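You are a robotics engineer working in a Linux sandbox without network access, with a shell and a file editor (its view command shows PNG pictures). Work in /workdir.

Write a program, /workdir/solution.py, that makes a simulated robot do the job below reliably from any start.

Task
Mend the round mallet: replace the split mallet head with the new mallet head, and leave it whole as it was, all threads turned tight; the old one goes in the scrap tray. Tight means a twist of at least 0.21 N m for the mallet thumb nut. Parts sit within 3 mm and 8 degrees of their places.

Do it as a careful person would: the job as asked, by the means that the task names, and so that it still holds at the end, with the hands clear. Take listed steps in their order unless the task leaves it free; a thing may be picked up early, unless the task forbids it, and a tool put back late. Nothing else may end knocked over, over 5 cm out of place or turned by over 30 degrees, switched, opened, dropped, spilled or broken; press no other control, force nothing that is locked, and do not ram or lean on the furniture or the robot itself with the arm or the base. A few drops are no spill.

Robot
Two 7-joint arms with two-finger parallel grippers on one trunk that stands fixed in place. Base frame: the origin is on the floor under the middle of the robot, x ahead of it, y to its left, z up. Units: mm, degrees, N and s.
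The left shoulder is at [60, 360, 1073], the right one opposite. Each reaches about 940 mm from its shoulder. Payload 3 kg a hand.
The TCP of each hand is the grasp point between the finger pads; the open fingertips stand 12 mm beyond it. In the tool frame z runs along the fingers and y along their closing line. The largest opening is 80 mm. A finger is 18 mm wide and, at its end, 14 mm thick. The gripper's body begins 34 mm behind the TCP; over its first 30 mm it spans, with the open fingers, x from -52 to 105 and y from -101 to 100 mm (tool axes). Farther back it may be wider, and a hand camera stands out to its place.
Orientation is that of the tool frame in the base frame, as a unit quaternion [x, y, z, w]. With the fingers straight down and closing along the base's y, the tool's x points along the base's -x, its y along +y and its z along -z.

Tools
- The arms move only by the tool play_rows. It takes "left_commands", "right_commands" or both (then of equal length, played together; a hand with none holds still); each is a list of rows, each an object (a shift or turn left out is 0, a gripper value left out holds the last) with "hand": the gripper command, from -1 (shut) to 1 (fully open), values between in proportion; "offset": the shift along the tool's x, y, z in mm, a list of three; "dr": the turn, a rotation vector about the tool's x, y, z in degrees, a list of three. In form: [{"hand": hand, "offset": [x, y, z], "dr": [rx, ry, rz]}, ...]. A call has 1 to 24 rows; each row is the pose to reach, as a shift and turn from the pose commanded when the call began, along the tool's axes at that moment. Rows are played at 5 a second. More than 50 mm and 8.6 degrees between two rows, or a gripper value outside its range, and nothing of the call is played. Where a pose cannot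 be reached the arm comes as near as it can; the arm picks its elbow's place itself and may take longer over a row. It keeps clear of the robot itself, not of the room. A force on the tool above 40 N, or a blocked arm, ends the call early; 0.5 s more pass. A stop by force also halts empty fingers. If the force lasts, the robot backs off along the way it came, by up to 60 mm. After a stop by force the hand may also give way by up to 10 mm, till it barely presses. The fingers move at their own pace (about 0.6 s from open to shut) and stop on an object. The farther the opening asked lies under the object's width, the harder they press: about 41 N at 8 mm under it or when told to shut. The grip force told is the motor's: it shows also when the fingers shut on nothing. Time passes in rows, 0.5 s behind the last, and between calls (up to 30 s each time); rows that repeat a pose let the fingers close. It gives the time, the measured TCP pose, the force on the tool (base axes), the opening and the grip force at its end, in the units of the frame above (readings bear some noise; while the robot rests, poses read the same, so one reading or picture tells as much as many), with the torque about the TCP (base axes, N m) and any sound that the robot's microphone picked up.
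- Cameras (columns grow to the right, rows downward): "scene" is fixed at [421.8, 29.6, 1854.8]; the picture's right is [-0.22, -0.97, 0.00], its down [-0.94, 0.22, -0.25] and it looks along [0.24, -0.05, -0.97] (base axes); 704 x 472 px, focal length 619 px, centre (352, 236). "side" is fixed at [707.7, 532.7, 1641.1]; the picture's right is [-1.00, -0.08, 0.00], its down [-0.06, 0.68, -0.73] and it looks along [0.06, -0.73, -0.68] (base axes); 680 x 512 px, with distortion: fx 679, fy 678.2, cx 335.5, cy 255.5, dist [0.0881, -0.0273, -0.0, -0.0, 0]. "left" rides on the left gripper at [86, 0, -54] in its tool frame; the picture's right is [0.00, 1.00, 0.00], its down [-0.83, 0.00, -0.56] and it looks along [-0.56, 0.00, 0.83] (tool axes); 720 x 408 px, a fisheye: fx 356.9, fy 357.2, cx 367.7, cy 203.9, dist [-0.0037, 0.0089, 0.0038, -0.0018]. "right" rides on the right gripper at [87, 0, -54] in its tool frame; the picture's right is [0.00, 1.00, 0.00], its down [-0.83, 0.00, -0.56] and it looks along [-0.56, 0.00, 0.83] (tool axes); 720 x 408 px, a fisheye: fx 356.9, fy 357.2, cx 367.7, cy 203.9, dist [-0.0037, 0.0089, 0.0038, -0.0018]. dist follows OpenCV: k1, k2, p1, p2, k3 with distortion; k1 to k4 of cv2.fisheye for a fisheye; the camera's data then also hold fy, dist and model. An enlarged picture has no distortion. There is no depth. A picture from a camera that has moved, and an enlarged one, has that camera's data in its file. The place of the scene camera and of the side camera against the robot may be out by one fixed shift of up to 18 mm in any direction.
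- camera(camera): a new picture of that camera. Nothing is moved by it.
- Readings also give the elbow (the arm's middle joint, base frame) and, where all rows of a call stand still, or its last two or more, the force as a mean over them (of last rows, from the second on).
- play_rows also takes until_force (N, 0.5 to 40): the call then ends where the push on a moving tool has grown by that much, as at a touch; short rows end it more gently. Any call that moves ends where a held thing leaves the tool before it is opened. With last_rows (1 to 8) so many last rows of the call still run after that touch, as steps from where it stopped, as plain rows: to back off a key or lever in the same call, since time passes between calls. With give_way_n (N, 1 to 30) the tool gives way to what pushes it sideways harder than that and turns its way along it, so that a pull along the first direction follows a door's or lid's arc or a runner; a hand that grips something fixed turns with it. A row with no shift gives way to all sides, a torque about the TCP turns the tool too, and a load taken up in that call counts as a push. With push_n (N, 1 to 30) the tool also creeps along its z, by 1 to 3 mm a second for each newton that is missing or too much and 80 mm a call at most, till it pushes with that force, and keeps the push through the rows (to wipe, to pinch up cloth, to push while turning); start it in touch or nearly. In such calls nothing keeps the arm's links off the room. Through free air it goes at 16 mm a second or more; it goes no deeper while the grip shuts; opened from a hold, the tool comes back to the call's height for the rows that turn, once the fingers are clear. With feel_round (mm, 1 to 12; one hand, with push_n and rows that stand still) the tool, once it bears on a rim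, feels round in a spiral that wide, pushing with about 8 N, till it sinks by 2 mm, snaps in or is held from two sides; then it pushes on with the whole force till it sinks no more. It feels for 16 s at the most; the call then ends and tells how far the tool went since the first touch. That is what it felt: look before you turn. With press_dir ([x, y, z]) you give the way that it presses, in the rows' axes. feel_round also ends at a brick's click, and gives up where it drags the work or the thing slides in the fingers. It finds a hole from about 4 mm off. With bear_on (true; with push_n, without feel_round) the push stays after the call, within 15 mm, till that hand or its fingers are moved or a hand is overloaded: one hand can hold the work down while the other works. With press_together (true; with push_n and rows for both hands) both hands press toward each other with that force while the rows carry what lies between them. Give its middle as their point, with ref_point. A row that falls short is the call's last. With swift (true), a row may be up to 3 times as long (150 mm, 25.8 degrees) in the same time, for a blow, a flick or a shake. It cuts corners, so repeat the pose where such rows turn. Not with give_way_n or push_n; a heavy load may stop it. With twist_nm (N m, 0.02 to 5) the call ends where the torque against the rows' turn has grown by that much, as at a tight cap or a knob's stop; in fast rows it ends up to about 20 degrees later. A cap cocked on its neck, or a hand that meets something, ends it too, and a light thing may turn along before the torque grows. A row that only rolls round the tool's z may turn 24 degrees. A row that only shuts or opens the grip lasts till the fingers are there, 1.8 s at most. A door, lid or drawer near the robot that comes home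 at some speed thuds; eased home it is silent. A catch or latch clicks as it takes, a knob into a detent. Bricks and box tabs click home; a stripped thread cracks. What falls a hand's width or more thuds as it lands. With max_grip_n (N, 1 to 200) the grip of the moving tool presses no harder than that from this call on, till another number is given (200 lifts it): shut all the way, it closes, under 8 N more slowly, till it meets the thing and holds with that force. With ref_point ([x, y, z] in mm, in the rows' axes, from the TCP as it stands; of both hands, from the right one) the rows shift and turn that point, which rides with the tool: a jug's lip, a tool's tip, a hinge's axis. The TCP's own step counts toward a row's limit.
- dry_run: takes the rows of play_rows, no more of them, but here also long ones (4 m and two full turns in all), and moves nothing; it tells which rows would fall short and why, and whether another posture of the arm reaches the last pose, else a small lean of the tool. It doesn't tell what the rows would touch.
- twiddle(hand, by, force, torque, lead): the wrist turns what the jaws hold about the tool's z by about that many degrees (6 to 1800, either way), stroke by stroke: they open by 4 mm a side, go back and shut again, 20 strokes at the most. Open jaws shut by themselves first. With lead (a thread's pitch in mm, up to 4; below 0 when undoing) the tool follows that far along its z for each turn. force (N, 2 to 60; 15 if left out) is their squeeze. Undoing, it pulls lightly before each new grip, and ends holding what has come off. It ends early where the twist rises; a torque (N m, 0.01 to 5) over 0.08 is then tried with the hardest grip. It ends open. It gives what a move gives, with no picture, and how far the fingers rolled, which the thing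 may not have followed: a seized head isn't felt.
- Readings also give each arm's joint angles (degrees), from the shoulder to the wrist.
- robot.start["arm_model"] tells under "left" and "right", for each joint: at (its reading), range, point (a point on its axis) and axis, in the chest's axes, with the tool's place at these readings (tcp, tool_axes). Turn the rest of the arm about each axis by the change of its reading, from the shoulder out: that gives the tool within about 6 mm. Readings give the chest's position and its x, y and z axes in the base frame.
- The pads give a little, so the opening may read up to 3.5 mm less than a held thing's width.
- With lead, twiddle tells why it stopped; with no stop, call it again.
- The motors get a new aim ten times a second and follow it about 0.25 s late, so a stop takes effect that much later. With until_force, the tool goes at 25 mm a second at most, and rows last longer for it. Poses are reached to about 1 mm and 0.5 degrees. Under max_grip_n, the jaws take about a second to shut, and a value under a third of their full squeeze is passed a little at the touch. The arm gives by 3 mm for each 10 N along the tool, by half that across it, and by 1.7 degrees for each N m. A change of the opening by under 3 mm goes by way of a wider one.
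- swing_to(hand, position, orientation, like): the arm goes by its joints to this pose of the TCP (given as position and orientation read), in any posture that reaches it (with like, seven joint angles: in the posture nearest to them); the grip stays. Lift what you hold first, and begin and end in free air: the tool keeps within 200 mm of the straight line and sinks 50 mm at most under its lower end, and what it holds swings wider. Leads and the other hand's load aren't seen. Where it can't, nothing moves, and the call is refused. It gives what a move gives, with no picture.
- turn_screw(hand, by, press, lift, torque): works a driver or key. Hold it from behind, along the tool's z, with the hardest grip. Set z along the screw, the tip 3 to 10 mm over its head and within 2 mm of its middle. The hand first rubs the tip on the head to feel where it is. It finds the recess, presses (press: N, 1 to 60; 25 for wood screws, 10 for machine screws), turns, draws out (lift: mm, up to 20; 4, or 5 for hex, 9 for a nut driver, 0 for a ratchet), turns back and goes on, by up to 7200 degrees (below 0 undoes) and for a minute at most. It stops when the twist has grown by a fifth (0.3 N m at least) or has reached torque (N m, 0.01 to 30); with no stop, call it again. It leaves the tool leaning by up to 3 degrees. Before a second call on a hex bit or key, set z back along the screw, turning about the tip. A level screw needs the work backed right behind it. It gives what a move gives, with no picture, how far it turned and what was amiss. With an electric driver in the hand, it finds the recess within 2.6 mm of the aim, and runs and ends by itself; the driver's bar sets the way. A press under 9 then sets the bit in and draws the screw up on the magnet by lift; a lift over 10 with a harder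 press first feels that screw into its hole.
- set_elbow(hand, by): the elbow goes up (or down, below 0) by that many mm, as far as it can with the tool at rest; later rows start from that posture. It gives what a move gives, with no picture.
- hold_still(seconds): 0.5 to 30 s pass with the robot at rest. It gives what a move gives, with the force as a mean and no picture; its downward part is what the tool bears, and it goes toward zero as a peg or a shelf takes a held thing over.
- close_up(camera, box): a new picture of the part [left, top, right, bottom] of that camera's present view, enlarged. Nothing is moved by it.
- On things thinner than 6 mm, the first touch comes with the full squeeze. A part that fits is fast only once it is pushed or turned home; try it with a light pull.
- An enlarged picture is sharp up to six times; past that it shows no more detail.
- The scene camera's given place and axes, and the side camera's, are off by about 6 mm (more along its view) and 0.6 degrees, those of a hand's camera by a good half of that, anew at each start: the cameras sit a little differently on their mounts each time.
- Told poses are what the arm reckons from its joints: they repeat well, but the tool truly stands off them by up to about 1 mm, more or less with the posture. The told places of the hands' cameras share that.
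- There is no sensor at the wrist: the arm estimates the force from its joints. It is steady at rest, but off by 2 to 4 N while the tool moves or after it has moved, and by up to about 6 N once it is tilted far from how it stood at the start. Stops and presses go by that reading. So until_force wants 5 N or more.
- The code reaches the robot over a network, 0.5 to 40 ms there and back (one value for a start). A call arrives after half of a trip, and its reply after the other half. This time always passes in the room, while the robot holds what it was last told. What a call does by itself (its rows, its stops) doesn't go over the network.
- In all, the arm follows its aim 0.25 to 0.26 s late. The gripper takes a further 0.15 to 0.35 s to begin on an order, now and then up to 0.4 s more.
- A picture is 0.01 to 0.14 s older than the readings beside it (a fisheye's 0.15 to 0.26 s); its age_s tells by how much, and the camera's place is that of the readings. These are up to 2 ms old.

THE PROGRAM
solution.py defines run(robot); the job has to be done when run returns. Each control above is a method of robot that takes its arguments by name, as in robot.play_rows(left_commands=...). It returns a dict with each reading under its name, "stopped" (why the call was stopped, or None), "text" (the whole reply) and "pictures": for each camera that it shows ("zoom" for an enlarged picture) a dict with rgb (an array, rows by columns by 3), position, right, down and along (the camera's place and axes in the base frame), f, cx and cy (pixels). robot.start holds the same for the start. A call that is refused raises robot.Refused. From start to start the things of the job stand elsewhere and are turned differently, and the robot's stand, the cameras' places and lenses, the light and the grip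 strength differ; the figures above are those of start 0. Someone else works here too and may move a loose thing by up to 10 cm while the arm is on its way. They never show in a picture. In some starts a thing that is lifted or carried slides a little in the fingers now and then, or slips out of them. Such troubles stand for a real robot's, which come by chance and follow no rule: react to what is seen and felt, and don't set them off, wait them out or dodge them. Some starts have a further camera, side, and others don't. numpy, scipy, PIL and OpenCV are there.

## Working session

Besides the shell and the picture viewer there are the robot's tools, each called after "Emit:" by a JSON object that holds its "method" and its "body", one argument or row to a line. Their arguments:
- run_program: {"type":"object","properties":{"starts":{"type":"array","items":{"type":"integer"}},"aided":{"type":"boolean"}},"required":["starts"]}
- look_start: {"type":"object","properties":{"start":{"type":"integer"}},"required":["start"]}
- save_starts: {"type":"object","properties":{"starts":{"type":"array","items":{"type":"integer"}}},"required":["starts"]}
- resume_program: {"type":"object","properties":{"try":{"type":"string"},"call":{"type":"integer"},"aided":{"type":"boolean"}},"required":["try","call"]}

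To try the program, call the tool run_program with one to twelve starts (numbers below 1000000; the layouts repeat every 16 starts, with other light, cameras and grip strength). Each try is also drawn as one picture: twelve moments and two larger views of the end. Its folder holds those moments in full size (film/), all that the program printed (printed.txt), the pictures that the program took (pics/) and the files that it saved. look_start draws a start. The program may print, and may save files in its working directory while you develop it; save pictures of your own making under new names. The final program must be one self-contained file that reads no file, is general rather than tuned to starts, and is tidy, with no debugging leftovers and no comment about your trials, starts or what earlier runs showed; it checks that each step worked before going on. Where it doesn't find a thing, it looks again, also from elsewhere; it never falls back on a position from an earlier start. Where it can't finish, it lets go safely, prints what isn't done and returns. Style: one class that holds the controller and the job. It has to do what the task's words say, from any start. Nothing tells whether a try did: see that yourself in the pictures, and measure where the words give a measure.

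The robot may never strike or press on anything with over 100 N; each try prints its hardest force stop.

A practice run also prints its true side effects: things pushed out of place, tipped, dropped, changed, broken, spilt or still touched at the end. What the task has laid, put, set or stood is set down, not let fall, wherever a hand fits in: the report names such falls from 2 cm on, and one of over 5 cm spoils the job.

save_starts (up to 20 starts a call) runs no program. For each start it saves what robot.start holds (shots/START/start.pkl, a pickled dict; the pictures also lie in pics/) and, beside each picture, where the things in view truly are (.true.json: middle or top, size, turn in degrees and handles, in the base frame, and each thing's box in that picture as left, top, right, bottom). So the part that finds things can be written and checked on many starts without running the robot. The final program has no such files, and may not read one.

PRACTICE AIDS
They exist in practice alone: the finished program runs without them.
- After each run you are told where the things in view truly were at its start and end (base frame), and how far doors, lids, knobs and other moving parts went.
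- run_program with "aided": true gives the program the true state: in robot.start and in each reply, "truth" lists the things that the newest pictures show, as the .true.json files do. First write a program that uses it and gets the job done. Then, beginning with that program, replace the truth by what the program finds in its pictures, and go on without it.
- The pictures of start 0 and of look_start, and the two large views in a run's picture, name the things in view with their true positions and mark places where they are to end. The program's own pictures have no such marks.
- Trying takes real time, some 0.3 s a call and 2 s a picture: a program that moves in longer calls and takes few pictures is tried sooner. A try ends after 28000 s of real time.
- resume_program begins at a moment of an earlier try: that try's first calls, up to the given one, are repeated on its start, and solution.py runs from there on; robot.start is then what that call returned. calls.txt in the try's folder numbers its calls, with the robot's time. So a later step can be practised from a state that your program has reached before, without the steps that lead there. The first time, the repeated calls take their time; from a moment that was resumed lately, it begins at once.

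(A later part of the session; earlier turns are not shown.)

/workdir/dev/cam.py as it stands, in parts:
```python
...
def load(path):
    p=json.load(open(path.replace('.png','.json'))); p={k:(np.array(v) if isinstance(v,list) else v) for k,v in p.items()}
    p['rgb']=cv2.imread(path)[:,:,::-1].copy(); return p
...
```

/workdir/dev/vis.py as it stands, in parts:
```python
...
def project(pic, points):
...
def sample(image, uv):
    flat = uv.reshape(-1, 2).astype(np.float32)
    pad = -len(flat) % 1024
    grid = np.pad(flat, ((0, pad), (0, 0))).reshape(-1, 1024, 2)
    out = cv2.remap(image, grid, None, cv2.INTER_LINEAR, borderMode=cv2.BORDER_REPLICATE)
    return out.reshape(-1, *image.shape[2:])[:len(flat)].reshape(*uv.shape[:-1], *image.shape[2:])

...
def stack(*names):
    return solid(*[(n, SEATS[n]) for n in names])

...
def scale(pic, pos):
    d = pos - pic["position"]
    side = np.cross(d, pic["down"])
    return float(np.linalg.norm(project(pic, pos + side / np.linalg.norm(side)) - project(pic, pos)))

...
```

Emit:
{"method": "run_program", "body": {
  "starts": [0,2,3,4,5,6,7,8],
  "aided": true
}}

```text
start 0: the program ran to its end; ended at 48 s after 51 calls; force stops 0; side effects: none; picture: runs/006_start0/film.png
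truly, at the start (base frame, mm): new mallet head middle [644.0, 53.0, 886.0], turned 139.0 degrees; brass hoop middle [615.0, -80.0, 1031.0], turned -90.0 degrees; crown washer middle [615.0, -80.0, 1044.0], turned -90.0 degrees; mallet thumb nut middle [615.0, -80.0, 1057.0], turned -90.0 degrees; split mallet head middle [615.0, -80.0, 1002.0], turned -90.0 degrees; mallet scrap top [738.0, -103.0, 854.0], turned -140.0 degrees; mallet handle middle [615.0, -80.0, 961.0], turned -90.0 degrees
truly, at the end (base frame, mm): new mallet head middle [644.0, 53.0, 886.0], turned 139.0 degrees; brass hoop middle [615.0, -80.0, 1031.0], turned -92.0 degrees; crown washer middle [615.0, -80.0, 1044.0], turned -93.0 degrees; mallet thumb nut middle [615.0, -80.0, 1057.0], turned -87.0 degrees; split mallet head middle [615.0, -80.0, 1002.0], turned -92.0 degrees; mallet scrap top [738.0, -103.0, 854.0], turned -140.0 degrees; mallet handle middle [615.0, -80.0, 961.0], turned -92.0 degrees; scrap tray middle [738.0, -103.0, 865.0], turned -140.0 degrees; leaflet middle [987.0, -45.0, 965.0], turned -94.0 degrees
*shut 10.2 yaw -0.0 Tz 0.04 Fz 0.9 g 40.8 [('thu', -90.0, 1057.0), ('han', -90.0, 961.0)] 
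*undone 11.8 yaw 100.1 Tz 0.01 Fz 0.0 g 40.8 [('thu', 10.0, 1057.0), ('han', -88.0, 961.0)] 
*near 14.7 yaw 15.4 Tz 0.18 Fz 0.6 g 41.1 [('thu', -75.0, 1057.0), ('han', -92.0, 961.0)] 
s 17.0 yaw 12.5 Tz 0.45 Fz -0.8 g 40.5  
s 19.2 yaw 9.4 Tz 0.46 Fz 0.3 g 41.2  
*s 21.5 yaw 6.4 Tz 0.36 Fz 0.1 g 41.4 [('thu', -81.0, 1057.0), ('han', -92.0, 961.0)] 
s 23.8 yaw 3.6 Tz 0.24 Fz -0.2 g 40.8  
s 26.0 yaw 0.8 Tz 0.43 Fz 0.1 g 40.6  
*s 28.2 yaw -2.4 Tz 0.31 Fz 0.0 g 41.5 [('thu', -82.0, 1057.0), ('han', -92.0, 961.0)] 
s 30.6 yaw -5.4 Tz 0.51 Fz -0.8 g 41.0  
s 32.8 yaw -8.1 Tz 0.35 Fz 0.8 g 41.1  
*s 35.0 yaw -11.1 Tz 0.55 Fz 0.6 g 41.0 [('thu', -87.0, 1057.0), ('han', -92.0, 961.0)] 
s 37.3 yaw -14.1 Tz 0.54 Fz 0.2 g 40.9  
s 39.6 yaw -17.1 Tz 0.33 Fz -0.1 g 40.7  
*s 41.8 yaw -20.5 Tz 0.3 Fz 0.4 g 40.8 [('thu', -87.0, 1057.0), ('han', -92.0, 961.0)] 
s 44.1 yaw -23.4 Tz 0.24 Fz -0.2 g 40.8  
s 46.4 yaw -26.8 Tz 0.01 Fz 0.2 g 41.1

start 2: the program ran to its end; ended at 41 s after 59 calls; force stops 0; side effects: none; picture: runs/006_start2/film.png
truly, at the start (base frame, mm): new mallet head middle [745.0, 4.0, 886.0], turned -178.0 degrees; brass hoop middle [615.0, -130.0, 1031.0], turned -90.0 degrees; crown washer middle [615.0, -130.0, 1044.0], turned -90.0 degrees; mallet thumb nut middle [615.0, -130.0, 1057.0], turned -90.0 degrees; split mallet head middle [615.0, -130.0, 1002.0], turned -90.0 degrees; mallet scrap top [830.0, -253.0, 854.0], turned -90.0 degrees; mallet handle middle [615.0, -130.0, 961.0], turned -90.0 degrees
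truly, at the end (base frame, mm): new mallet head middle [745.0, 4.0, 886.0], turned -178.0 degrees; brass hoop middle [615.0, -130.0, 1031.0], turned -92.0 degrees; crown washer middle [615.0, -130.0, 1044.0], turned -92.0 degrees; mallet thumb nut middle [615.0, -130.0, 1057.0], turned -87.0 degrees; split mallet head middle [615.0, -130.0, 1002.0], turned -92.0 degrees; mallet scrap top [830.0, -253.0, 854.0], turned -90.0 degrees; mallet handle middle [615.0, -130.0, 961.0], turned -92.0 degrees; scrap tray middle [830.0, -253.0, 865.0], turned -90.0 degrees; leaflet middle [1020.0, -132.0, 965.0], turned -91.0 degrees
*shut 11.1 yaw -0.0 Tz -0.24 Fz 1.5 g 40.1 [('thu', -90.0, 1057.0), ('han', -90.0, 961.0)] 
*undone 12.7 yaw 100.2 Tz 0.0 Fz 0.6 g 40.2 [('thu', 10.0, 1057.0), ('han', -88.0, 961.0)] 
*near 15.7 yaw 15.4 Tz 0.13 Fz -0.6 g 40.2 [('thu', -75.0, 1057.0), ('han', -92.0, 961.0)] 
s 16.5 yaw 10.4 Tz 0.12 Fz 0.2 g 40.3  
s 17.2 yaw 5.2 Tz -0.03 Fz 0.1 g 40.4  
*s 18.0 yaw 0.7 Tz 0.28 Fz 0.8 g 39.8 [('thu', -80.0, 1057.0), ('han', -92.0, 961.0)] 
s 18.8 yaw -4.5 Tz 0.3 Fz -1.3 g 40.1  
s 19.6 yaw -9.3 Tz 0.38 Fz 0.5 g 39.8  
*s 20.3 yaw -14.4 Tz 0.35 Fz 1.7 g 40.0 [('thu', -87.0, 1057.0), ('han', -92.0, 961.0)] 
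s 21.1 yaw -19.5 Tz 0.32 Fz 0.6 g 40.2  
s 21.9 yaw -24.4 Tz 0.1 Fz 0.3 g 40.3  
*s 22.6 yaw -29.5 Tz 0.0 Fz -0.3 g 39.6 [('thu', -87.0, 1057.0), ('han', -92.0, 961.0)] 
s 23.4 yaw -34.1 Tz 0.28 Fz 0.1 g 39.9  
s 24.1 yaw -39.2 Tz 0.31 Fz 1.6 g 39.9  
*s 24.9 yaw -44.6 Tz 0.11 Fz 0.8 g 40.8 [('thu', -87.0, 1057.0), ('han', -92.0, 961.0)] 
s 25.7 yaw -49.5 Tz 0.21 Fz -0.4 g 40.2  
s 26.4 yaw -54.1 Tz 0.45 Fz 0.1 g 39.8  
*s 27.2 yaw -59.3 Tz 0.38 Fz 0.1 g 39.7 [('thu', -87.0, 1057.0), ('han', -92.0, 961.0)] 
s 28.0 yaw -64.4 Tz 0.21 Fz 0.6 g 39.7  
s 28.8 yaw -69.6 Tz 0.22 Fz -0.1 g 40.2  
*s 29.5 yaw -74.6 Tz 0.14 Fz -0.1 g 39.8 [('thu', -87.0, 1057.0), ('han', -92.0, 961.0)] 
s 30.4 yaw -79.3 Tz 0.23 Fz 0.6 g 40.1  
s 31.2 yaw -84.2 Tz 0.36 Fz 0.2 g 40.3  
*s 31.9 yaw -89.4 Tz 0.24 Fz 1.0 g 40.1 [('thu', -87.0, 1057.0), ('han', -92.0, 961.0)] 
s 32.7 yaw -94.5 Tz 0.11 Fz 1.1 g 39.4  
s 33.7 yaw -99.2 Tz 0.25 Fz 0.7 g 40.2  
*s 34.5 yaw -104.1 Tz 0.35 Fz 0.3 g 39.6 [('thu', -87.0, 1057.0), ('han', -92.0, 961.0)] 
s 35.3 yaw -109.2 Tz 0.36 Fz -0.5 g 39.6  
s 36.0 yaw -114.4 Tz 0.14 Fz 0.1 g 40.7  
*s 36.8 yaw -119.5 Tz 0.2 Fz 1.0 g 39.7 [('thu', -87.0, 1057.0), ('han', -92.0, 961.0)] 
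s 37.6 yaw -124.5 Tz 0.37 Fz 0.4 g 39.7  
s 38.4 yaw -129.2 Tz 0.35 Fz 2.6 g 40.2  
*s 39.1 yaw -134.4 Tz 0.11 Fz 1.8 g 40.0 [('thu', -87.0, 1057.0), ('han', -92.0, 961.0)]

start 3: the program ran to its end; ended at 37 s after 30 calls; force stops 0; side effects: none; picture: runs/006_start3/film.png
truly, at the start (base frame, mm): new mallet head middle [663.0, 101.0, 886.0], turned -48.0 degrees; brass hoop middle [565.0, -30.0, 1031.0], turned -90.0 degrees; crown washer middle [565.0, -30.0, 1044.0], turned -90.0 degrees; mallet thumb nut middle [565.0, -30.0, 1057.0], turned -90.0 degrees; split mallet head middle [565.0, -30.0, 1002.0], turned -90.0 degrees; mallet scrap top [718.0, -74.0, 854.0], turned 173.0 degrees; mallet handle middle [565.0, -30.0, 961.0], turned -90.0 degrees; large carving blank middle [980.0, 170.0, 1470.0], turned 111.0 degrees
truly, at the end (base frame, mm): new mallet head middle [663.0, 101.0, 886.0], turned -48.0 degrees; brass hoop middle [565.0, -30.0, 1031.0], turned -92.0 degrees; crown washer middle [565.0, -30.0, 1044.0], turned -92.0 degrees; mallet thumb nut middle [565.0, -30.0, 1057.0], turned -80.0 degrees; split mallet head middle [565.0, -30.0, 1002.0], turned -92.0 degrees; mallet scrap top [718.0, -74.0, 854.0], turned 173.0 degrees; mallet handle middle [565.0, -30.0, 961.0], turned -92.0 degrees; scrap tray middle [718.0, -74.0, 865.0], turned 173.0 degrees; leaflet middle [942.0, -25.0, 965.0], turned -84.0 degrees; large carving blank middle [980.0, 170.0, 1470.0], turned 111.0 degrees
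*shut 9.5 yaw -0.0 Tz 0.0 Fz 0.5 g 44.1 [('thu', -90.0, 1057.0), ('han', -90.0, 961.0)] 
*undone 11.0 yaw 100.0 Tz -0.06 Fz 0.2 g 44.9 [('thu', 10.0, 1057.0), ('han', -88.0, 961.0)] 
*grip 15.6 yaw 100.0 Tz -0.09 Fz 0.0 g 7.2 [('thu', 10.0, 1057.0), ('han', -88.0, 961.0)] 
*fast 17.7 yaw -70.0 Tz 0.12 Fz 2.7 g 7.5 [('thu', -70.0, 1057.0), ('han', -92.0, 961.0)] 
w 20.3 yaw -69.9 Tz 0.02 Fz 2.1 g 7.3  
w 22.8 yaw -69.9 Tz 0.02 Fz 1.9 g 7.1  
*regrip 27.6 yaw -10.1 Tz 0.1 Fz 0.6 g 44.6 [('thu', -70.0, 1057.0), ('han', -91.0, 962.0)] 
*twist 32.2 yaw -25.2 Tz 0.07 Fz -0.5 g 44.7 [('thu', -80.0, 1057.0), ('han', -92.0, 961.0)] ['stopped in row 12 (right hand): the torque grew by the amount asked; the commanded pose is now the measured on']
w 34.7 yaw -25.2 Tz 0.08 Fz -0.8 g 45.1

start 4: the program ran to its end; ended at 38 s after 31 calls; force stops 0; side effects: none; picture: runs/006_start4/film.png
truly, at the start (base frame, mm): new mallet head middle [556.0, -28.0, 886.0], turned 84.0 degrees; brass hoop middle [565.0, -130.0, 1031.0], turned -90.0 degrees; crown washer middle [565.0, -130.0, 1044.0], turned -90.0 degrees; mallet thumb nut middle [565.0, -130.0, 1057.0], turned -90.0 degrees; split mallet head middle [565.0, -130.0, 1002.0], turned -90.0 degrees; mallet scrap top [753.0, -128.0, 854.0], turned 140.0 degrees; mallet handle middle [565.0, -130.0, 961.0], turned -90.0 degrees
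truly, at the end (base frame, mm): new mallet head middle [556.0, -28.0, 886.0], turned 84.0 degrees; brass hoop middle [565.0, -130.0, 1031.0], turned -92.0 degrees; crown washer middle [565.0, -130.0, 1044.0], turned -91.0 degrees; mallet thumb nut middle [565.0, -130.0, 1057.0], turned -79.0 degrees; split mallet head middle [565.0, -130.0, 1002.0], turned -91.0 degrees; mallet scrap top [753.0, -128.0, 854.0], turned 140.0 degrees; mallet handle middle [565.0, -130.0, 961.0], turned -91.0 degrees; scrap tray middle [753.0, -128.0, 865.0], turned 140.0 degrees; leaflet middle [958.0, -108.0, 965.0], turned -84.0 degrees
*shut 10.8 yaw -0.3 Tz 0.07 Fz -0.3 g 44.9 [('thu', -90.0, 1057.0), ('han', -90.0, 962.0)] 
*undone 12.4 yaw 100.1 Tz 0.03 Fz 0.2 g 45.1 [('thu', 10.0, 1057.0), ('han', -88.0, 961.0)] 
*grip 15.6 yaw 100.0 Tz 0.01 Fz -0.6 g 7.9 [('thu', 10.0, 1057.0), ('han', -88.0, 961.0)] 
*fast 17.8 yaw -70.3 Tz 0.14 Fz 0.4 g 13.1 [('thu', -73.0, 1057.0), ('han', -92.0, 961.0)] 
w 20.4 yaw -70.3 Tz 0.08 Fz 0.3 g 12.9  
w 22.9 yaw -70.3 Tz 0.1 Fz 0.3 g 12.8  
*regrip 28.0 yaw -10.3 Tz 0.11 Fz 0.1 g 44.9 [('thu', -73.0, 1057.0), ('han', -92.0, 961.0)] 
*twist 32.9 yaw -25.9 Tz 0.0 Fz -0.4 g 45.1 [('thu', -79.0, 1057.0), ('han', -91.0, 961.0)] ['stopped in row 13 (right hand): the torque grew by the amount asked; the commanded pose is now the measured on']
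w 35.5 yaw -25.8 Tz -0.02 Fz -0.3 g 45.2

start 5: the program ran to its end; ended at 36 s after 31 calls; force stops 0; side effects: none; picture: runs/006_start5/film.png
truly, at the start (base frame, mm): new mallet head middle [579.0, 108.0, 886.0], turned 167.0 degrees; brass hoop middle [565.0, -30.0, 1031.0], turned -90.0 degrees; crown washer middle [565.0, -30.0, 1044.0], turned -90.0 degrees; mallet thumb nut middle [565.0, -30.0, 1057.0], turned -90.0 degrees; split mallet head middle [565.0, -30.0, 1002.0], turned -90.0 degrees; mallet scrap top [693.0, -73.0, 854.0], turned 7.0 degrees; mallet handle middle [565.0, -30.0, 961.0], turned -90.0 degrees
truly, at the end (base frame, mm): new mallet head middle [579.0, 108.0, 886.0], turned 167.0 degrees; brass hoop middle [565.0, -30.0, 1031.0], turned -92.0 degrees; crown washer middle [565.0, -30.0, 1044.0], turned -92.0 degrees; mallet thumb nut middle [565.0, -30.0, 1057.0], turned -79.0 degrees; split mallet head middle [565.0, -30.0, 1002.0], turned -92.0 degrees; mallet scrap top [693.0, -73.0, 854.0], turned 7.0 degrees; mallet handle middle [565.0, -30.0, 961.0], turned -91.0 degrees; scrap tray middle [693.0, -73.0, 865.0], turned 7.0 degrees; leaflet middle [929.0, -37.0, 965.0], turned -106.0 degrees
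*shut 10.2 yaw -0.0 Tz -0.01 Fz 0.7 g 44.8 [('thu', -90.0, 1057.0), ('han', -90.0, 961.0)] 
*undone 11.8 yaw 99.8 Tz -0.07 Fz -0.4 g 44.7 [('thu', 9.0, 1057.0), ('han', -89.0, 962.0)] 
*grip 14.5 yaw 99.8 Tz -0.14 Fz -0.1 g 17.2 [('thu', 9.0, 1057.0), ('han', -89.0, 961.0)] 
*fast 17.2 yaw -69.9 Tz 0.11 Fz -0.3 g 18.5 [('thu', -74.0, 1057.0), ('han', -92.0, 961.0)] 
w 19.8 yaw -69.9 Tz 0.04 Fz 0.0 g 18.4  
w 22.3 yaw -69.9 Tz 0.04 Fz -0.1 g 18.7  
*regrip 27.0 yaw -9.9 Tz -0.05 Fz 0.8 g 44.5 [('thu', -74.0, 1057.0), ('han', -92.0, 961.0)] 
*twist 31.1 yaw -25.1 Tz -0.12 Fz 0.5 g 45.2 [('thu', -79.0, 1057.0), ('han', -91.0, 961.0)] ['stopped in row 12 (right hand): the torque grew by the amount asked; the commanded pose is now the measured on']
w 33.7 yaw -25.0 Tz -0.08 Fz 0.6 g 45.0

start 6: the program ran to its end; ended at 45 s after 31 calls; force stops 0; side effects: none; picture: runs/006_start6/film.png
truly, at the start (base frame, mm): new mallet head middle [786.0, 8.0, 886.0], turned -168.0 degrees; brass hoop middle [615.0, -130.0, 1031.0], turned -90.0 degrees; crown washer middle [615.0, -130.0, 1044.0], turned -90.0 degrees; mallet thumb nut middle [615.0, -130.0, 1057.0], turned -90.0 degrees; split mallet head middle [615.0, -130.0, 1002.0], turned -90.0 degrees; mallet scrap top [830.0, -253.0, 854.0], turned -90.0 degrees; mallet handle middle [615.0, -130.0, 961.0], turned -90.0 degrees
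truly, at the end (base frame, mm): new mallet head middle [786.0, 8.0, 886.0], turned -168.0 degrees; brass hoop middle [615.0, -129.0, 1031.0], turned -88.0 degrees; crown washer middle [615.0, -130.0, 1044.0], turned -88.0 degrees; mallet thumb nut middle [615.0, -130.0, 1057.0], turned -59.0 degrees; split mallet head middle [615.0, -130.0, 1002.0], turned -88.0 degrees; mallet scrap top [830.0, -253.0, 854.0], turned -90.0 degrees; mallet handle middle [615.0, -130.0, 961.0], turned -88.0 degrees; scrap tray middle [830.0, -253.0, 865.0], turned -90.0 degrees; leaflet middle [1026.0, -107.0, 965.0], turned -95.0 degrees
*shut 8.7 yaw -0.0 Tz -0.16 Fz -1.8 g 34.2 [('thu', -90.0, 1057.0), ('han', -90.0, 962.0)] 
*undone 10.3 yaw 100.0 Tz -0.1 Fz -3.1 g 34.1 [('thu', 9.0, 1057.0), ('han', -88.0, 961.0)] 
*tw 26.0 yaw 4.1 Tz -0.18 Fz -1.5 g 0.0 [('thu', -76.0, 1057.0), ('han', -90.0, 961.0)] ['fingers rolled: 81.0', 'strokes: 3', 'stopped: the twist at the wrist rose to the torque asked for']
*regrip 29.3 yaw 4.1 Tz -0.16 Fz -1.4 g 35.6 [('thu', -76.0, 1057.0), ('han', -90.0, 961.0)] 
u 31.6 yaw 6.5 Tz -0.41 Fz -1.8 g 34.6  
u 33.8 yaw 9.6 Tz -0.32 Fz -1.3 g 35.1  
u 36.0 yaw 12.6 Tz -0.25 Fz 0.2 g 34.5  
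u 38.2 yaw 15.7 Tz -0.22 Fz 0.7 g 34.8  
u 40.4 yaw 18.9 Tz -0.15 Fz -1.6 g 34.9  
u 42.6 yaw 22.0 Tz -0.17 Fz -0.7 g 35.2

start 7: the program ran to its end; ended at 28 s after 24 calls; force stops 0; side effects: none; picture: runs/006_start7/film.png
truly, at the start (base frame, mm): new mallet head middle [681.0, -131.0, 886.0], turned 133.0 degrees; brass hoop middle [565.0, -30.0, 1031.0], turned -90.0 degrees; crown washer middle [565.0, -30.0, 1044.0], turned -90.0 degrees; mallet thumb nut middle [565.0, -30.0, 1057.0], turned -90.0 degrees; split mallet head middle [565.0, -30.0, 1002.0], turned -90.0 degrees; mallet scrap top [789.0, 105.0, 854.0], turned 13.0 degrees; mallet handle middle [565.0, -30.0, 961.0], turned -90.0 degrees
truly, at the end (base frame, mm): new mallet head middle [681.0, -131.0, 886.0], turned 133.0 degrees; brass hoop middle [565.0, -30.0, 1031.0], turned -91.0 degrees; crown washer middle [565.0, -30.0, 1044.0], turned -92.0 degrees; mallet thumb nut middle [565.0, -30.0, 1057.0], turned -68.0 degrees; split mallet head middle [565.0, -30.0, 1002.0], turned -92.0 degrees; mallet scrap top [789.0, 105.0, 854.0], turned 13.0 degrees; mallet handle middle [565.0, -30.0, 961.0], turned -92.0 degrees; scrap tray middle [789.0, 105.0, 865.0], turned 13.0 degrees
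*shut 10.8 yaw -0.0 Tz 0.02 Fz -1.6 g 40.0 [('thu', -90.0, 1057.0), ('han', -90.0, 961.0)] 
*undone 12.4 yaw 100.0 Tz 0.04 Fz -2.7 g 40.0 [('thu', 10.0, 1057.0), ('han', -89.0, 962.0)] 
*fast 14.8 yaw 16.4 Tz 0.05 Fz -0.9 g 40.2 [('thu', -64.0, 1057.0), ('han', -88.0, 961.0)] ['stopped in row 6 (right hand): the torque grew by the amount asked; the commanded pose is now the measured one']
w 17.4 yaw 16.1 Tz 0.13 Fz -1.3 g 39.7  
*undone 18.6 yaw 76.2 Tz 0.07 Fz -0.3 g 40.2 [('thu', -4.0, 1057.0), ('han', -88.0, 961.0)] 
*twist 23.0 yaw 12.4 Tz 0.05 Fz -1.0 g 39.9 [('thu', -68.0, 1057.0), ('han', -92.0, 961.0)] ['stopped in row 17 (right hand): the torque grew by the amount asked; the commanded pose is now the measured on']
w 25.6 yaw 12.5 Tz 0.05 Fz -1.4 g 40.1

start 8: the program ran to its end; ended at 28 s after 28 calls; force stops 0; side effects: none; picture: runs/006_start8/film.png
truly, at the start (base frame, mm): new mallet head middle [686.0, 48.0, 886.0], turned -82.0 degrees; brass hoop middle [615.0, -80.0, 1031.0], turned -90.0 degrees; crown washer middle [615.0, -80.0, 1044.0], turned -90.0 degrees; mallet thumb nut middle [615.0, -80.0, 1057.0], turned -90.0 degrees; split mallet head middle [615.0, -80.0, 1002.0], turned -90.0 degrees; mallet scrap top [826.0, -81.0, 854.0], turned 20.0 degrees; mallet handle middle [615.0, -80.0, 961.0], turned -90.0 degrees
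truly, at the end (base frame, mm): new mallet head middle [686.0, 48.0, 886.0], turned -82.0 degrees; brass hoop middle [615.0, -80.0, 1031.0], turned -91.0 degrees; crown washer middle [615.0, -80.0, 1044.0], turned -91.0 degrees; mallet thumb nut middle [615.0, -80.0, 1057.0], turned -75.0 degrees; split mallet head middle [615.0, -80.0, 1002.0], turned -91.0 degrees; mallet scrap top [826.0, -81.0, 854.0], turned 20.0 degrees; mallet handle middle [615.0, -80.0, 961.0], turned -91.0 degrees; scrap tray middle [826.0, -81.0, 865.0], turned 20.0 degrees; leaflet middle [1008.0, -48.0, 965.0], turned -90.0 degrees
*shut 7.8 yaw -0.0 Tz -0.04 Fz 0.0 g 37.9 [('thu', -90.0, 1057.0), ('han', -90.0, 961.0)] 
*undone 9.3 yaw 100.1 Tz 0.03 Fz 1.6 g 38.3 [('thu', 10.0, 1057.0), ('han', -88.0, 961.0)] 
*near 12.1 yaw 20.2 Tz -0.01 Fz -0.3 g 38.1 [('thu', -70.0, 1057.0), ('han', -92.0, 961.0)] 
*twist 13.0 yaw 19.6 Tz -0.05 Fz 0.0 g 37.9 [('thu', -71.0, 1057.0), ('han', -92.0, 961.0)] ['stopped in row 2 (right hand): the torque grew by the amount asked; the commanded pose is now the measured one']
w 15.5 yaw 19.7 Tz -0.05 Fz 0.4 g 38.2  
*twist 16.5 yaw 18.6 Tz -0.11 Fz 1.0 g 38.0 [('thu', -72.0, 1057.0), ('han', -91.0, 961.0)] ['stopped in row 3 (right hand): the torque grew by the amount asked; the commanded pose is now the measured one']
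w 19.0 yaw 18.6 Tz -0.13 Fz 1.1 g 37.8  
*twist 20.1 yaw 16.4 Tz -0.02 Fz 0.6 g 38.0 [('thu', -74.0, 1057.0), ('han', -91.0, 961.0)] ['stopped in row 4 (right hand): the torque grew by the amount asked; the commanded pose is now the measured one']
w 22.6 yaw 16.4 Tz -0.02 Fz 1.0 g 37.5  
*twist 23.6 yaw 14.9 Tz -0.02 Fz 1.0 g 37.9 [('thu', -75.0, 1057.0), ('han', -91.0, 961.0)] ['stopped in row 3 (right hand): the torque grew by the amount asked; the commanded pose is now the measured one']
w 26.1 yaw 14.9 Tz 0.05 Fz 1.1 g 38.2
```

```bash
cd /workdir; cat > dev/arm.py <<'E'
import numpy as np
from scipy.spatial.transform import Rotation

def link_frames(model, q):
    """Rotation and shift of each link for joint angles q, from the model's own posture."""
    turns = Rotation.from_rotvec(model["axis"] * np.radians(q - model["at"])[:, None]).as_matrix()
    R, t, out = np.eye(3), np.zeros(3), []
    for turn, point in zip(turns, model["point"]):
        t = t + R @ (point - turn @ point)
        R = R @ turn
        out.append((R, t))
    return out

def build(start, hand):
    m = start["arm_model"][hand]
    chest, axes = np.array(start["chest position"]), np.array(start["chest axes"])
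    model = {"at": np.array(m["at"]), "range": np.array(m["range"]), "point": chest + np.array(m["point"]) @ axes,
             "axis": np.array(m["axis"]) @ axes, "tcp": chest + np.array(m["tcp"]) @ axes, "tool": (np.array(m["tool_axes"]) @ axes).T}
    model["axis"] /= np.linalg.norm(model["axis"], axis=1, keepdims=True)
    model["tool"] = Rotation.from_matrix(model["tool"]).as_matrix()
    elbow, wrist = model["point"][3], model["point"][4]
    back = model["axis"][4] * np.sign(model["axis"][4] @ (elbow - wrist))
    inner = model["axis"][5] * np.sign(-model["axis"][5][1] * wrist[1])
    z = model["tool"][:, 2]
    balls = [(4, wrist + b * back + i * inner, r) for b, i, r in
             [(384, 0, 65), (320, 0, 60), (260, 5, 58), (200, 40, 48), (150, 72, 36), (100, 85, 36), (50, 88, 42), (0, 85, 50)]]
    balls += [(5, wrist + i * inner, 56) for i in (-12, 25)]
    balls += [(5, model["tcp"] - d * z, 54) for d in (245, 205, 170)]
    balls += [(5, (model["tcp"] - 207 * z + wrist) / 2, 56), (6, model["tcp"] - 128 * z, 52)]
    model["balls"] = balls
    return model

def balls(model, q):
    F = link_frames(model, q)
    return np.array([[*(F[k][0] @ p + F[k][1]), r] for k, p, r in model["balls"]])

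def fk(model,q):
    R,t=link_frames(model,q)[6]; return R@model['tcp']+t, R@model['tool']
E
cat > dev/t3.py <<'E'
import sys; sys.path.insert(0,'dev')
from vis import *; from data import get; from arm import *; import pickle,itertools
st=pickle.load(open('shots/0/start.pkl','rb')); ims=[]
for run,pat in [('005_start16','s032'),('005_start16','s033'),('005_start0','s031'),('005_start0','s033')]:
    p=get(run,pat); im=cv2.resize(p['rgb'][:,:,::-1],None,fx=2,fy=2,interpolation=cv2.INTER_CUBIC)
    for h in('left','right'):
        m=build(st,h); q=np.array(p['q'][h]); P,R=fk(m,q); print(P.round(1))
        for b in balls(m,q):
            c=project(p,b[:3])*2; cv2.circle(im,tuple(c.astype(int)),int(b[3]*scale(p,b[:3])*2),(0,255,0),1)
        for box in ([(-52,105),(-101,101),(-34,-100)],):
            C=np.array(list(itertools.product(*box)),float); uv=(project(p,P+C@R.T)*2).astype(int)
            for i in range(8):
                for j in range(i):
                    if (C[i]!=C[j]).sum()==1: cv2.line(im,tuple(uv[i]),tuple(uv[j]),(255,0,255),1)
    c=project(p,P+[0,0,150])*2
    ims.append(cv2.warpAffine(im,np.array([[1.,0,450-c[0]],[0,1,350-c[1]]]),(900,700)))
cv2.imwrite('dev/o.png',np.vstack([np.hstack(ims[:2]),np.hstack(ims[2:])]))
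E
python3 dev/t3.py
```

```text
[ 665.1  214.8 1099.4]
[ 738.7 -102.   922.6]
[ 665.1  214.8 1099.4]
[ 738.7 -102.   922.6]
[ 665.9  216.2 1100.5]
[ 737.6 -102.9  999.9]
[ 665.9  216.2 1100.5]
[ 736.8 -101.7  921.9]
```

View /workdir/dev/o.png

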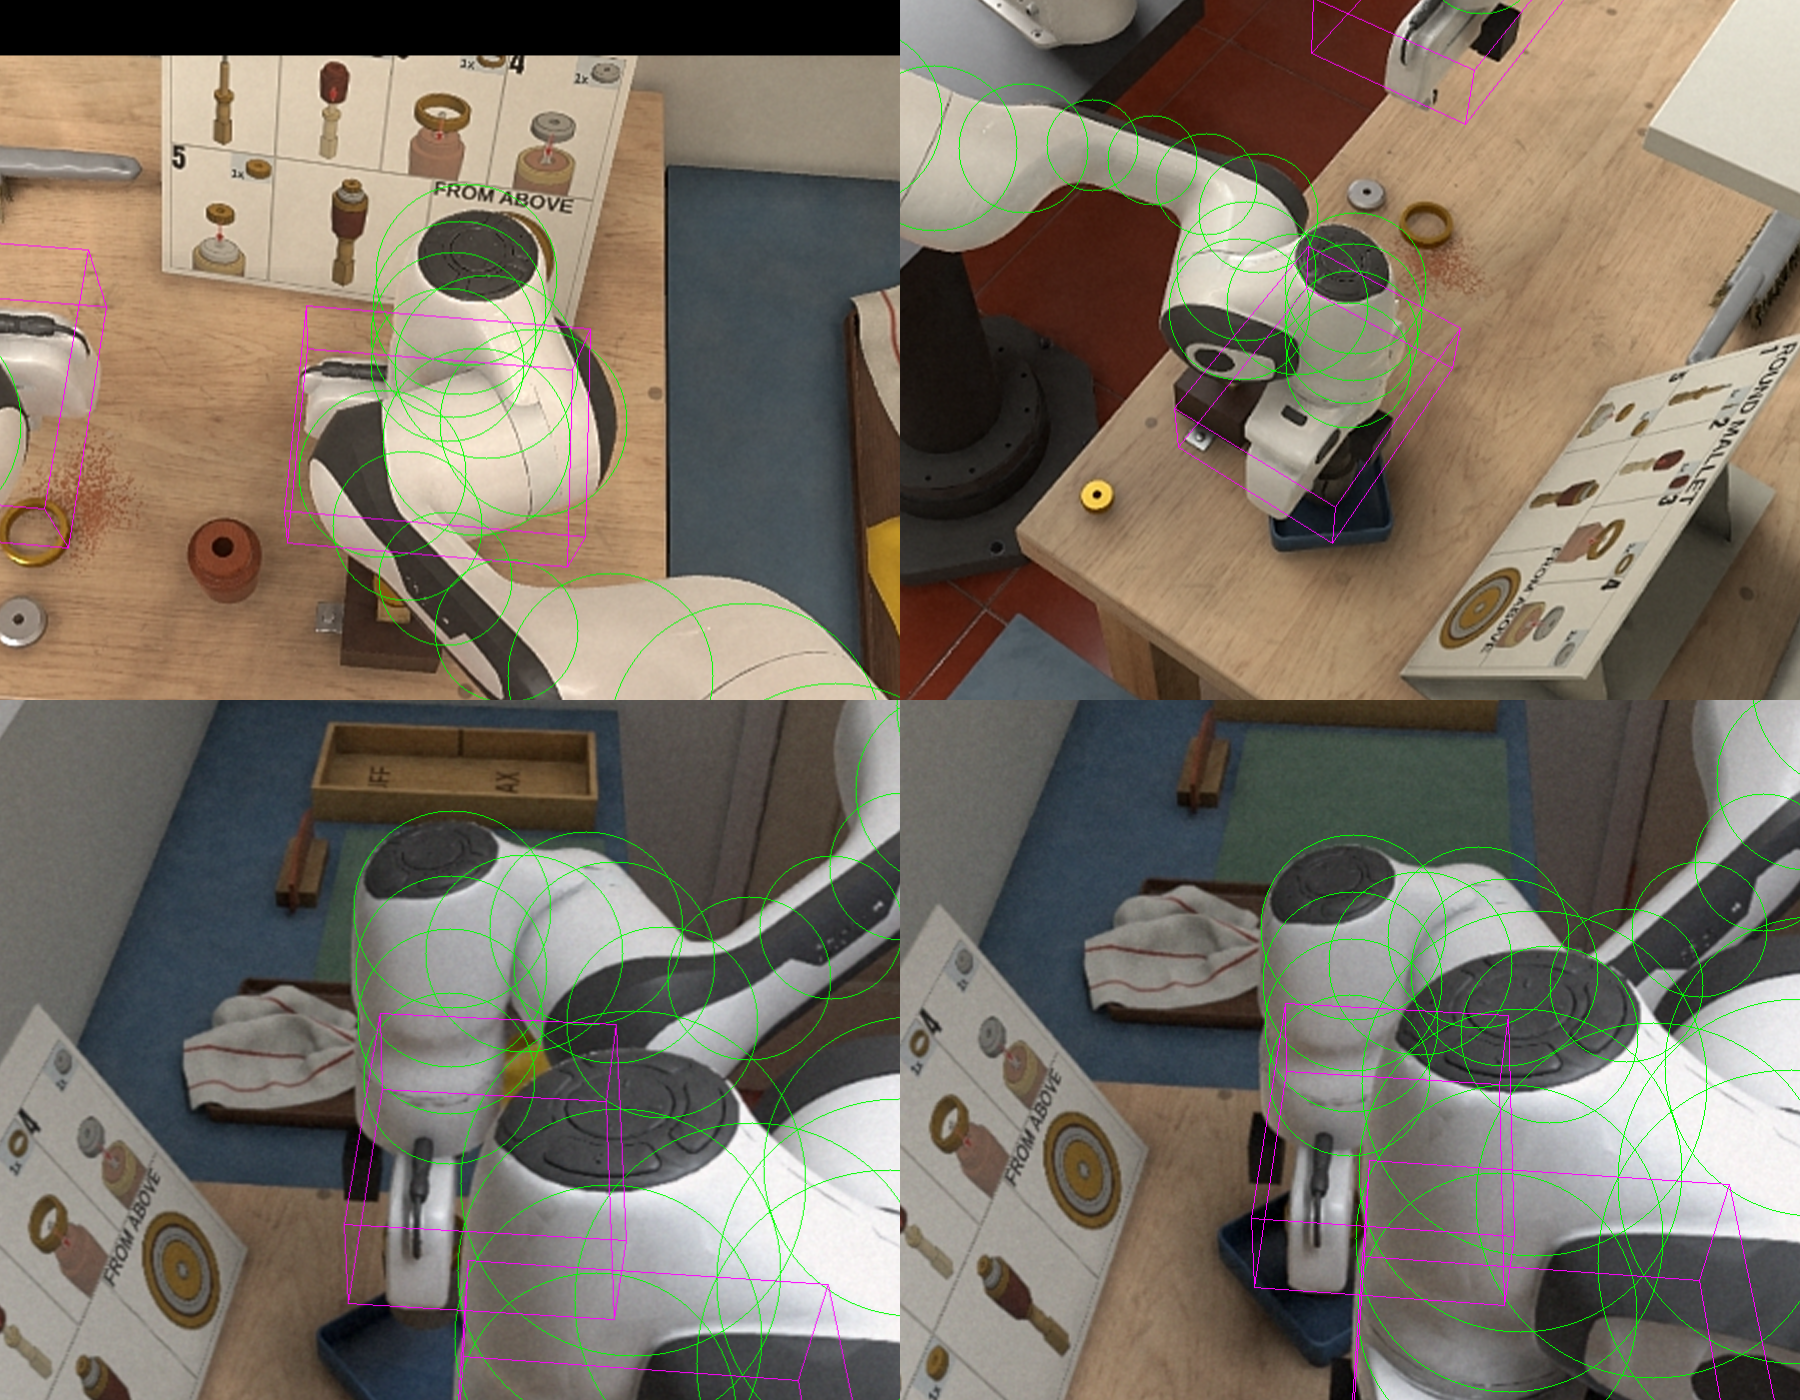

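Emit:
{"method": "save_starts", "body": {
  "starts": [16,17,18,19,20,21,22,23,24,25,26,27,28,29,30,31,42,45,46,36]
}}

```text
shots/16: start.pkl, pics/000_scene.true.json, pics/000_right.true.json, pics/000_left.true.json, pics/000_side.true.json
shots/17: start.pkl, pics/000_scene.true.json, pics/000_right.true.json, pics/000_left.true.json, pics/000_side.true.json
shots/18: start.pkl, pics/000_scene.true.json, pics/000_right.true.json, pics/000_left.true.json, pics/000_side.true.json
shots/19: start.pkl, pics/000_scene.true.json, pics/000_right.true.json, pics/000_left.true.json, pics/000_side.true.json
shots/20: start.pkl, pics/000_scene.true.json, pics/000_right.true.json, pics/000_left.true.json, pics/000_side.true.json
shots/21: start.pkl, pics/000_scene.true.json, pics/000_right.true.json, pics/000_left.true.json, pics/000_side.true.json
shots/22: start.pkl, pics/000_scene.true.json, pics/000_right.true.json, pics/000_left.true.json, pics/000_side.true.json
shots/23: start.pkl, pics/000_scene.true.json, pics/000_right.true.json, pics/000_left.true.json, pics/000_side.true.json
shots/24: start.pkl, pics/000_scene.true.json, pics/000_right.true.json, pics/000_left.true.json, pics/000_side.true.json
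shots/25: start.pkl, pics/000_scene.true.json, pics/000_right.true.json, pics/000_left.true.json, pics/000_side.true.json
shots/26: start.pkl, pics/000_scene.true.json, pics/000_right.true.json, pics/000_left.true.json, pics/000_side.true.json
shots/27: start.pkl, pics/000_scene.true.json, pics/000_right.true.json, pics/000_left.true.json, pics/000_side.true.json
shots/28: start.pkl, pics/000_scene.true.json, pics/000_right.true.json, pics/000_left.true.json, pics/000_side.true.json
shots/29: start.pkl, pics/000_scene.true.json, pics/000_right.true.json, pics/000_left.true.json, pics/000_side.true.json
shots/30: start.pkl, pics/000_scene.true.json, pics/000_right.true.json, pics/000_left.true.json, pics/000_side.true.json
shots/31: start.pkl, pics/000_scene.true.json, pics/000_right.true.json, pics/000_left.true.json, pics/000_side.true.json
shots/42: start.pkl, pics/000_scene.true.json, pics/000_right.true.json, pics/000_left.true.json, pics/000_side.true.json
shots/45: start.pkl, pics/000_scene.true.json, pics/000_right.true.json, pics/000_left.true.json, pics/000_side.true.json
shots/46: start.pkl, pics/000_scene.true.json, pics/000_right.true.json, pics/000_left.true.json, pics/000_side.true.json
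shots/36: start.pkl, pics/000_scene.true.json, pics/000_right.true.json, pics/000_left.true.json, pics/000_side.true.json
```

```bash
cd /workdir; cat > dev/t4.py <<'E'
import sys; sys.path.insert(0,'dev')
from vis import *; from data import get; import pickle,glob,json,collections
def feat(rgb):
    L=np.log(np.asarray(rgb,np.float32)+4); return np.stack([L[...,0]-L[...,1],L[...,1]-L[...,2],L[...,1]],-1)
D=collections.defaultdict(list)
for d in sorted(glob.glob('shots/*'),key=lambda s:int(s[6:])):
    st=pickle.load(open(d+'/start.pkl','rb'))
    for cam,p in st['pictures'].items():
        T={t['name']:t for t in json.load(open(f'{d}/pics/000_{cam}.true.json'))['things']}
        if 'mallet thumb nut' not in T: continue
        M=np.array(T['mallet thumb nut']['centre'])
        g=np.stack(np.meshgrid(np.arange(560,860,10),np.arange(-150,400,10),[850]),-1).reshape(-1,3); uv=project(p,g); h,w=p['rgb'].shape[:2]
        uv=uv[((uv>0)&(uv<[w,h])).all(1)]; F=feat(cv2.GaussianBlur(p['rgb'],(0,0),.7)); ref=np.median(sample(F,uv),0); D['ref '+cam].append(ref)
        def at(name,P,off=0):
            uv=project(p,P)+off
            if ((uv>0)&(uv<[w,h])).all(): D[name].append(np.median(sample(F,uv),0)-ref)
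        ring=lambda c,r,z:np.array([[c[0]+r*np.cos(a),c[1]+r*np.sin(a),z] for a in np.arange(0,6.2,.3)])
        def off(t):
            b=t['box']; c=t['centre']; r=t['size'][0]/2; uv=project(p,np.vstack([ring(c,r,z) for z in t['foot_top_z']])); return np.array([b[0]+b[2],b[1]+b[3]])/2-(uv.min(0)+uv.max(0))/2
        if cam=='scene':
            o=off(T['mallet thumb nut']); at('nut',ring(M,9,1064),o); at('hoop',ring(M,25,1037),o); at('washer',ring(M,18.5,1048),o)
        if 'new mallet head' in T: t=T['new mallet head']; at('head '+('scene' if cam=='scene' else 'other'),ring(t['centre'],15,922),off(t))
        if 'mallet scrap' in T and cam=='scene': at('tray',ring(T['mallet scrap']['top'],20,854))
        if cam=='scene':
            at('blue top',ring(M+[100,-270,0],10,850)); at('card',ring(M+[340,60,0],40,900)); at('dust',ring(M+[90,255,0],15,850)); at('floor',ring(M+[-170,100,0],15,850))
np.set_printoptions(precision=2,suppress=True)
for k,v in D.items(): print(f'{k:12}',len(v),*np.percentile(v,[0,10,50,90,100],axis=0).T)
for run,pat,name,c,r,z in [(R,*x) for R in('005_start0','005_start16') for x in [('s011','nut',(575,-235),9,864),('s017','washer',(591,215),11,862),('s040','head',(644,53),15,922),('s034','old',(738,-103),15,926)]]:
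    p=get(run,pat); F=feat(p['rgb']); ref=np.median(F.reshape(-1,3),0); print(name,np.median(sample(F,project(p,np.array([[c[0]+r*np.cos(a),c[1]+r*np.sin(a),z] for a in np.arange(0,6.2,.3)]))),0)-ref,ref)
E
python3 dev/t4.py; cat shots/0/pics/000_left.true.json | python3 -c "import json,sys; print([t['name'] for t in json.load(sys.stdin)['things']])"; python3 - <<'E'
import pickle,glob,json
for s in (0,16,4,20,36,10,26,42):
    st=pickle.load(open(f'/workdir/shots/{s}/start.pkl','rb')); T={t['name']:t for t in json.load(open(f'/workdir/shots/{s}/pics/000_scene.true.json'))['things']}
    print(s,T['new mallet head']['centre'],T['mallet scrap']['top'],st['left_position'],list(st['pictures']),st['pictures']['scene']['position'],st['pictures']['left']['rgb'].shape,st['pictures']['left']['f'])
E
```

```text
['new mallet head', 'brass hoop', 'crown washer', 'mallet thumb nut', 'split mallet head', 'mallet scrap', 'mallet handle']
0 [644.0, 53.0, 886.0] [738.0, -103.0, 854.0] [558.0, 219.2, 1327.7] ['scene', 'right', 'left', 'side'] [ 421.8   29.6 1854.8] (408, 720, 3) 356.9
16 [644.0, 53.0, 886.0] [738.0, -103.0, 854.0] [502.3, 162.5, 1325.1] ['scene', 'right', 'left', 'side'] [ 339.3  -54.3 1835. ] (408, 720, 3) 356.9
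4 [556.0, -28.0, 886.0] [753.0, -128.0, 854.0] [548.1, 165.3, 1320.2] ['scene', 'right', 'left', 'side'] [ 324.1 -145.3 1851.9] (408, 720, 3) 356.9
20 [556.0, -28.0, 886.0] [753.0, -128.0, 854.0] [507.4, 112.6, 1268.5] ['scene', 'right', 'left', 'side'] [ 366.9  -14.  1857.3] (408, 720, 3) 356.9
36 [556.0, -28.0, 886.0] [753.0, -128.0, 854.0] [556.6, 60.1, 1266.3] ['scene', 'right', 'left', 'side'] [ 444.7 -207.2 1876.9] (408, 720, 3) 356.9
10 [639.0, 42.0, 886.0] [765.0, 72.0, 854.0] [651.8, 246.8, 1220.2] ['scene', 'right', 'left', 'side'] [ 274.6  -85.7 2196.4] (408, 720, 3) 356.9
26 [639.0, 42.0, 886.0] [765.0, 72.0, 854.0] [508.9, 305.8, 1314.0] ['scene', 'right', 'left', 'side'] [ 389.2  268.3 1858.8] (408, 720, 3) 356.9
42 [639.0, 42.0, 886.0] [765.0, 72.0, 854.0] [620.2, 293.8, 1263.3] ['scene', 'right', 'left', 'side'] [ 420.3 -114.6 1867.3] (408, 720, 3) 356.9Traceback (most recent call last):
  File "/workdir/dev/t4.py", line 22, in <module>
    if 'new mallet head' in T: t=T['new mallet head']; at('head '+('scene' if cam=='scene' else 'other'),ring(t['centre'],15,922),off(t))
                                                                                                                                  ~~~^^^
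  File "/workdir/dev/t4.py", line 19, in off
    b=t['box']; c=t['centre']; r=t['size'][0]/2; uv=project(p,np.vstack([ring(c,r,z) for z in t['foot_top_z']])); return np.array([b[0]+b[2],b[1]+b[3]])/2-(uv.min(0)+uv.max(0))/2
      ~^^^^^^^
KeyError: 'box'
```

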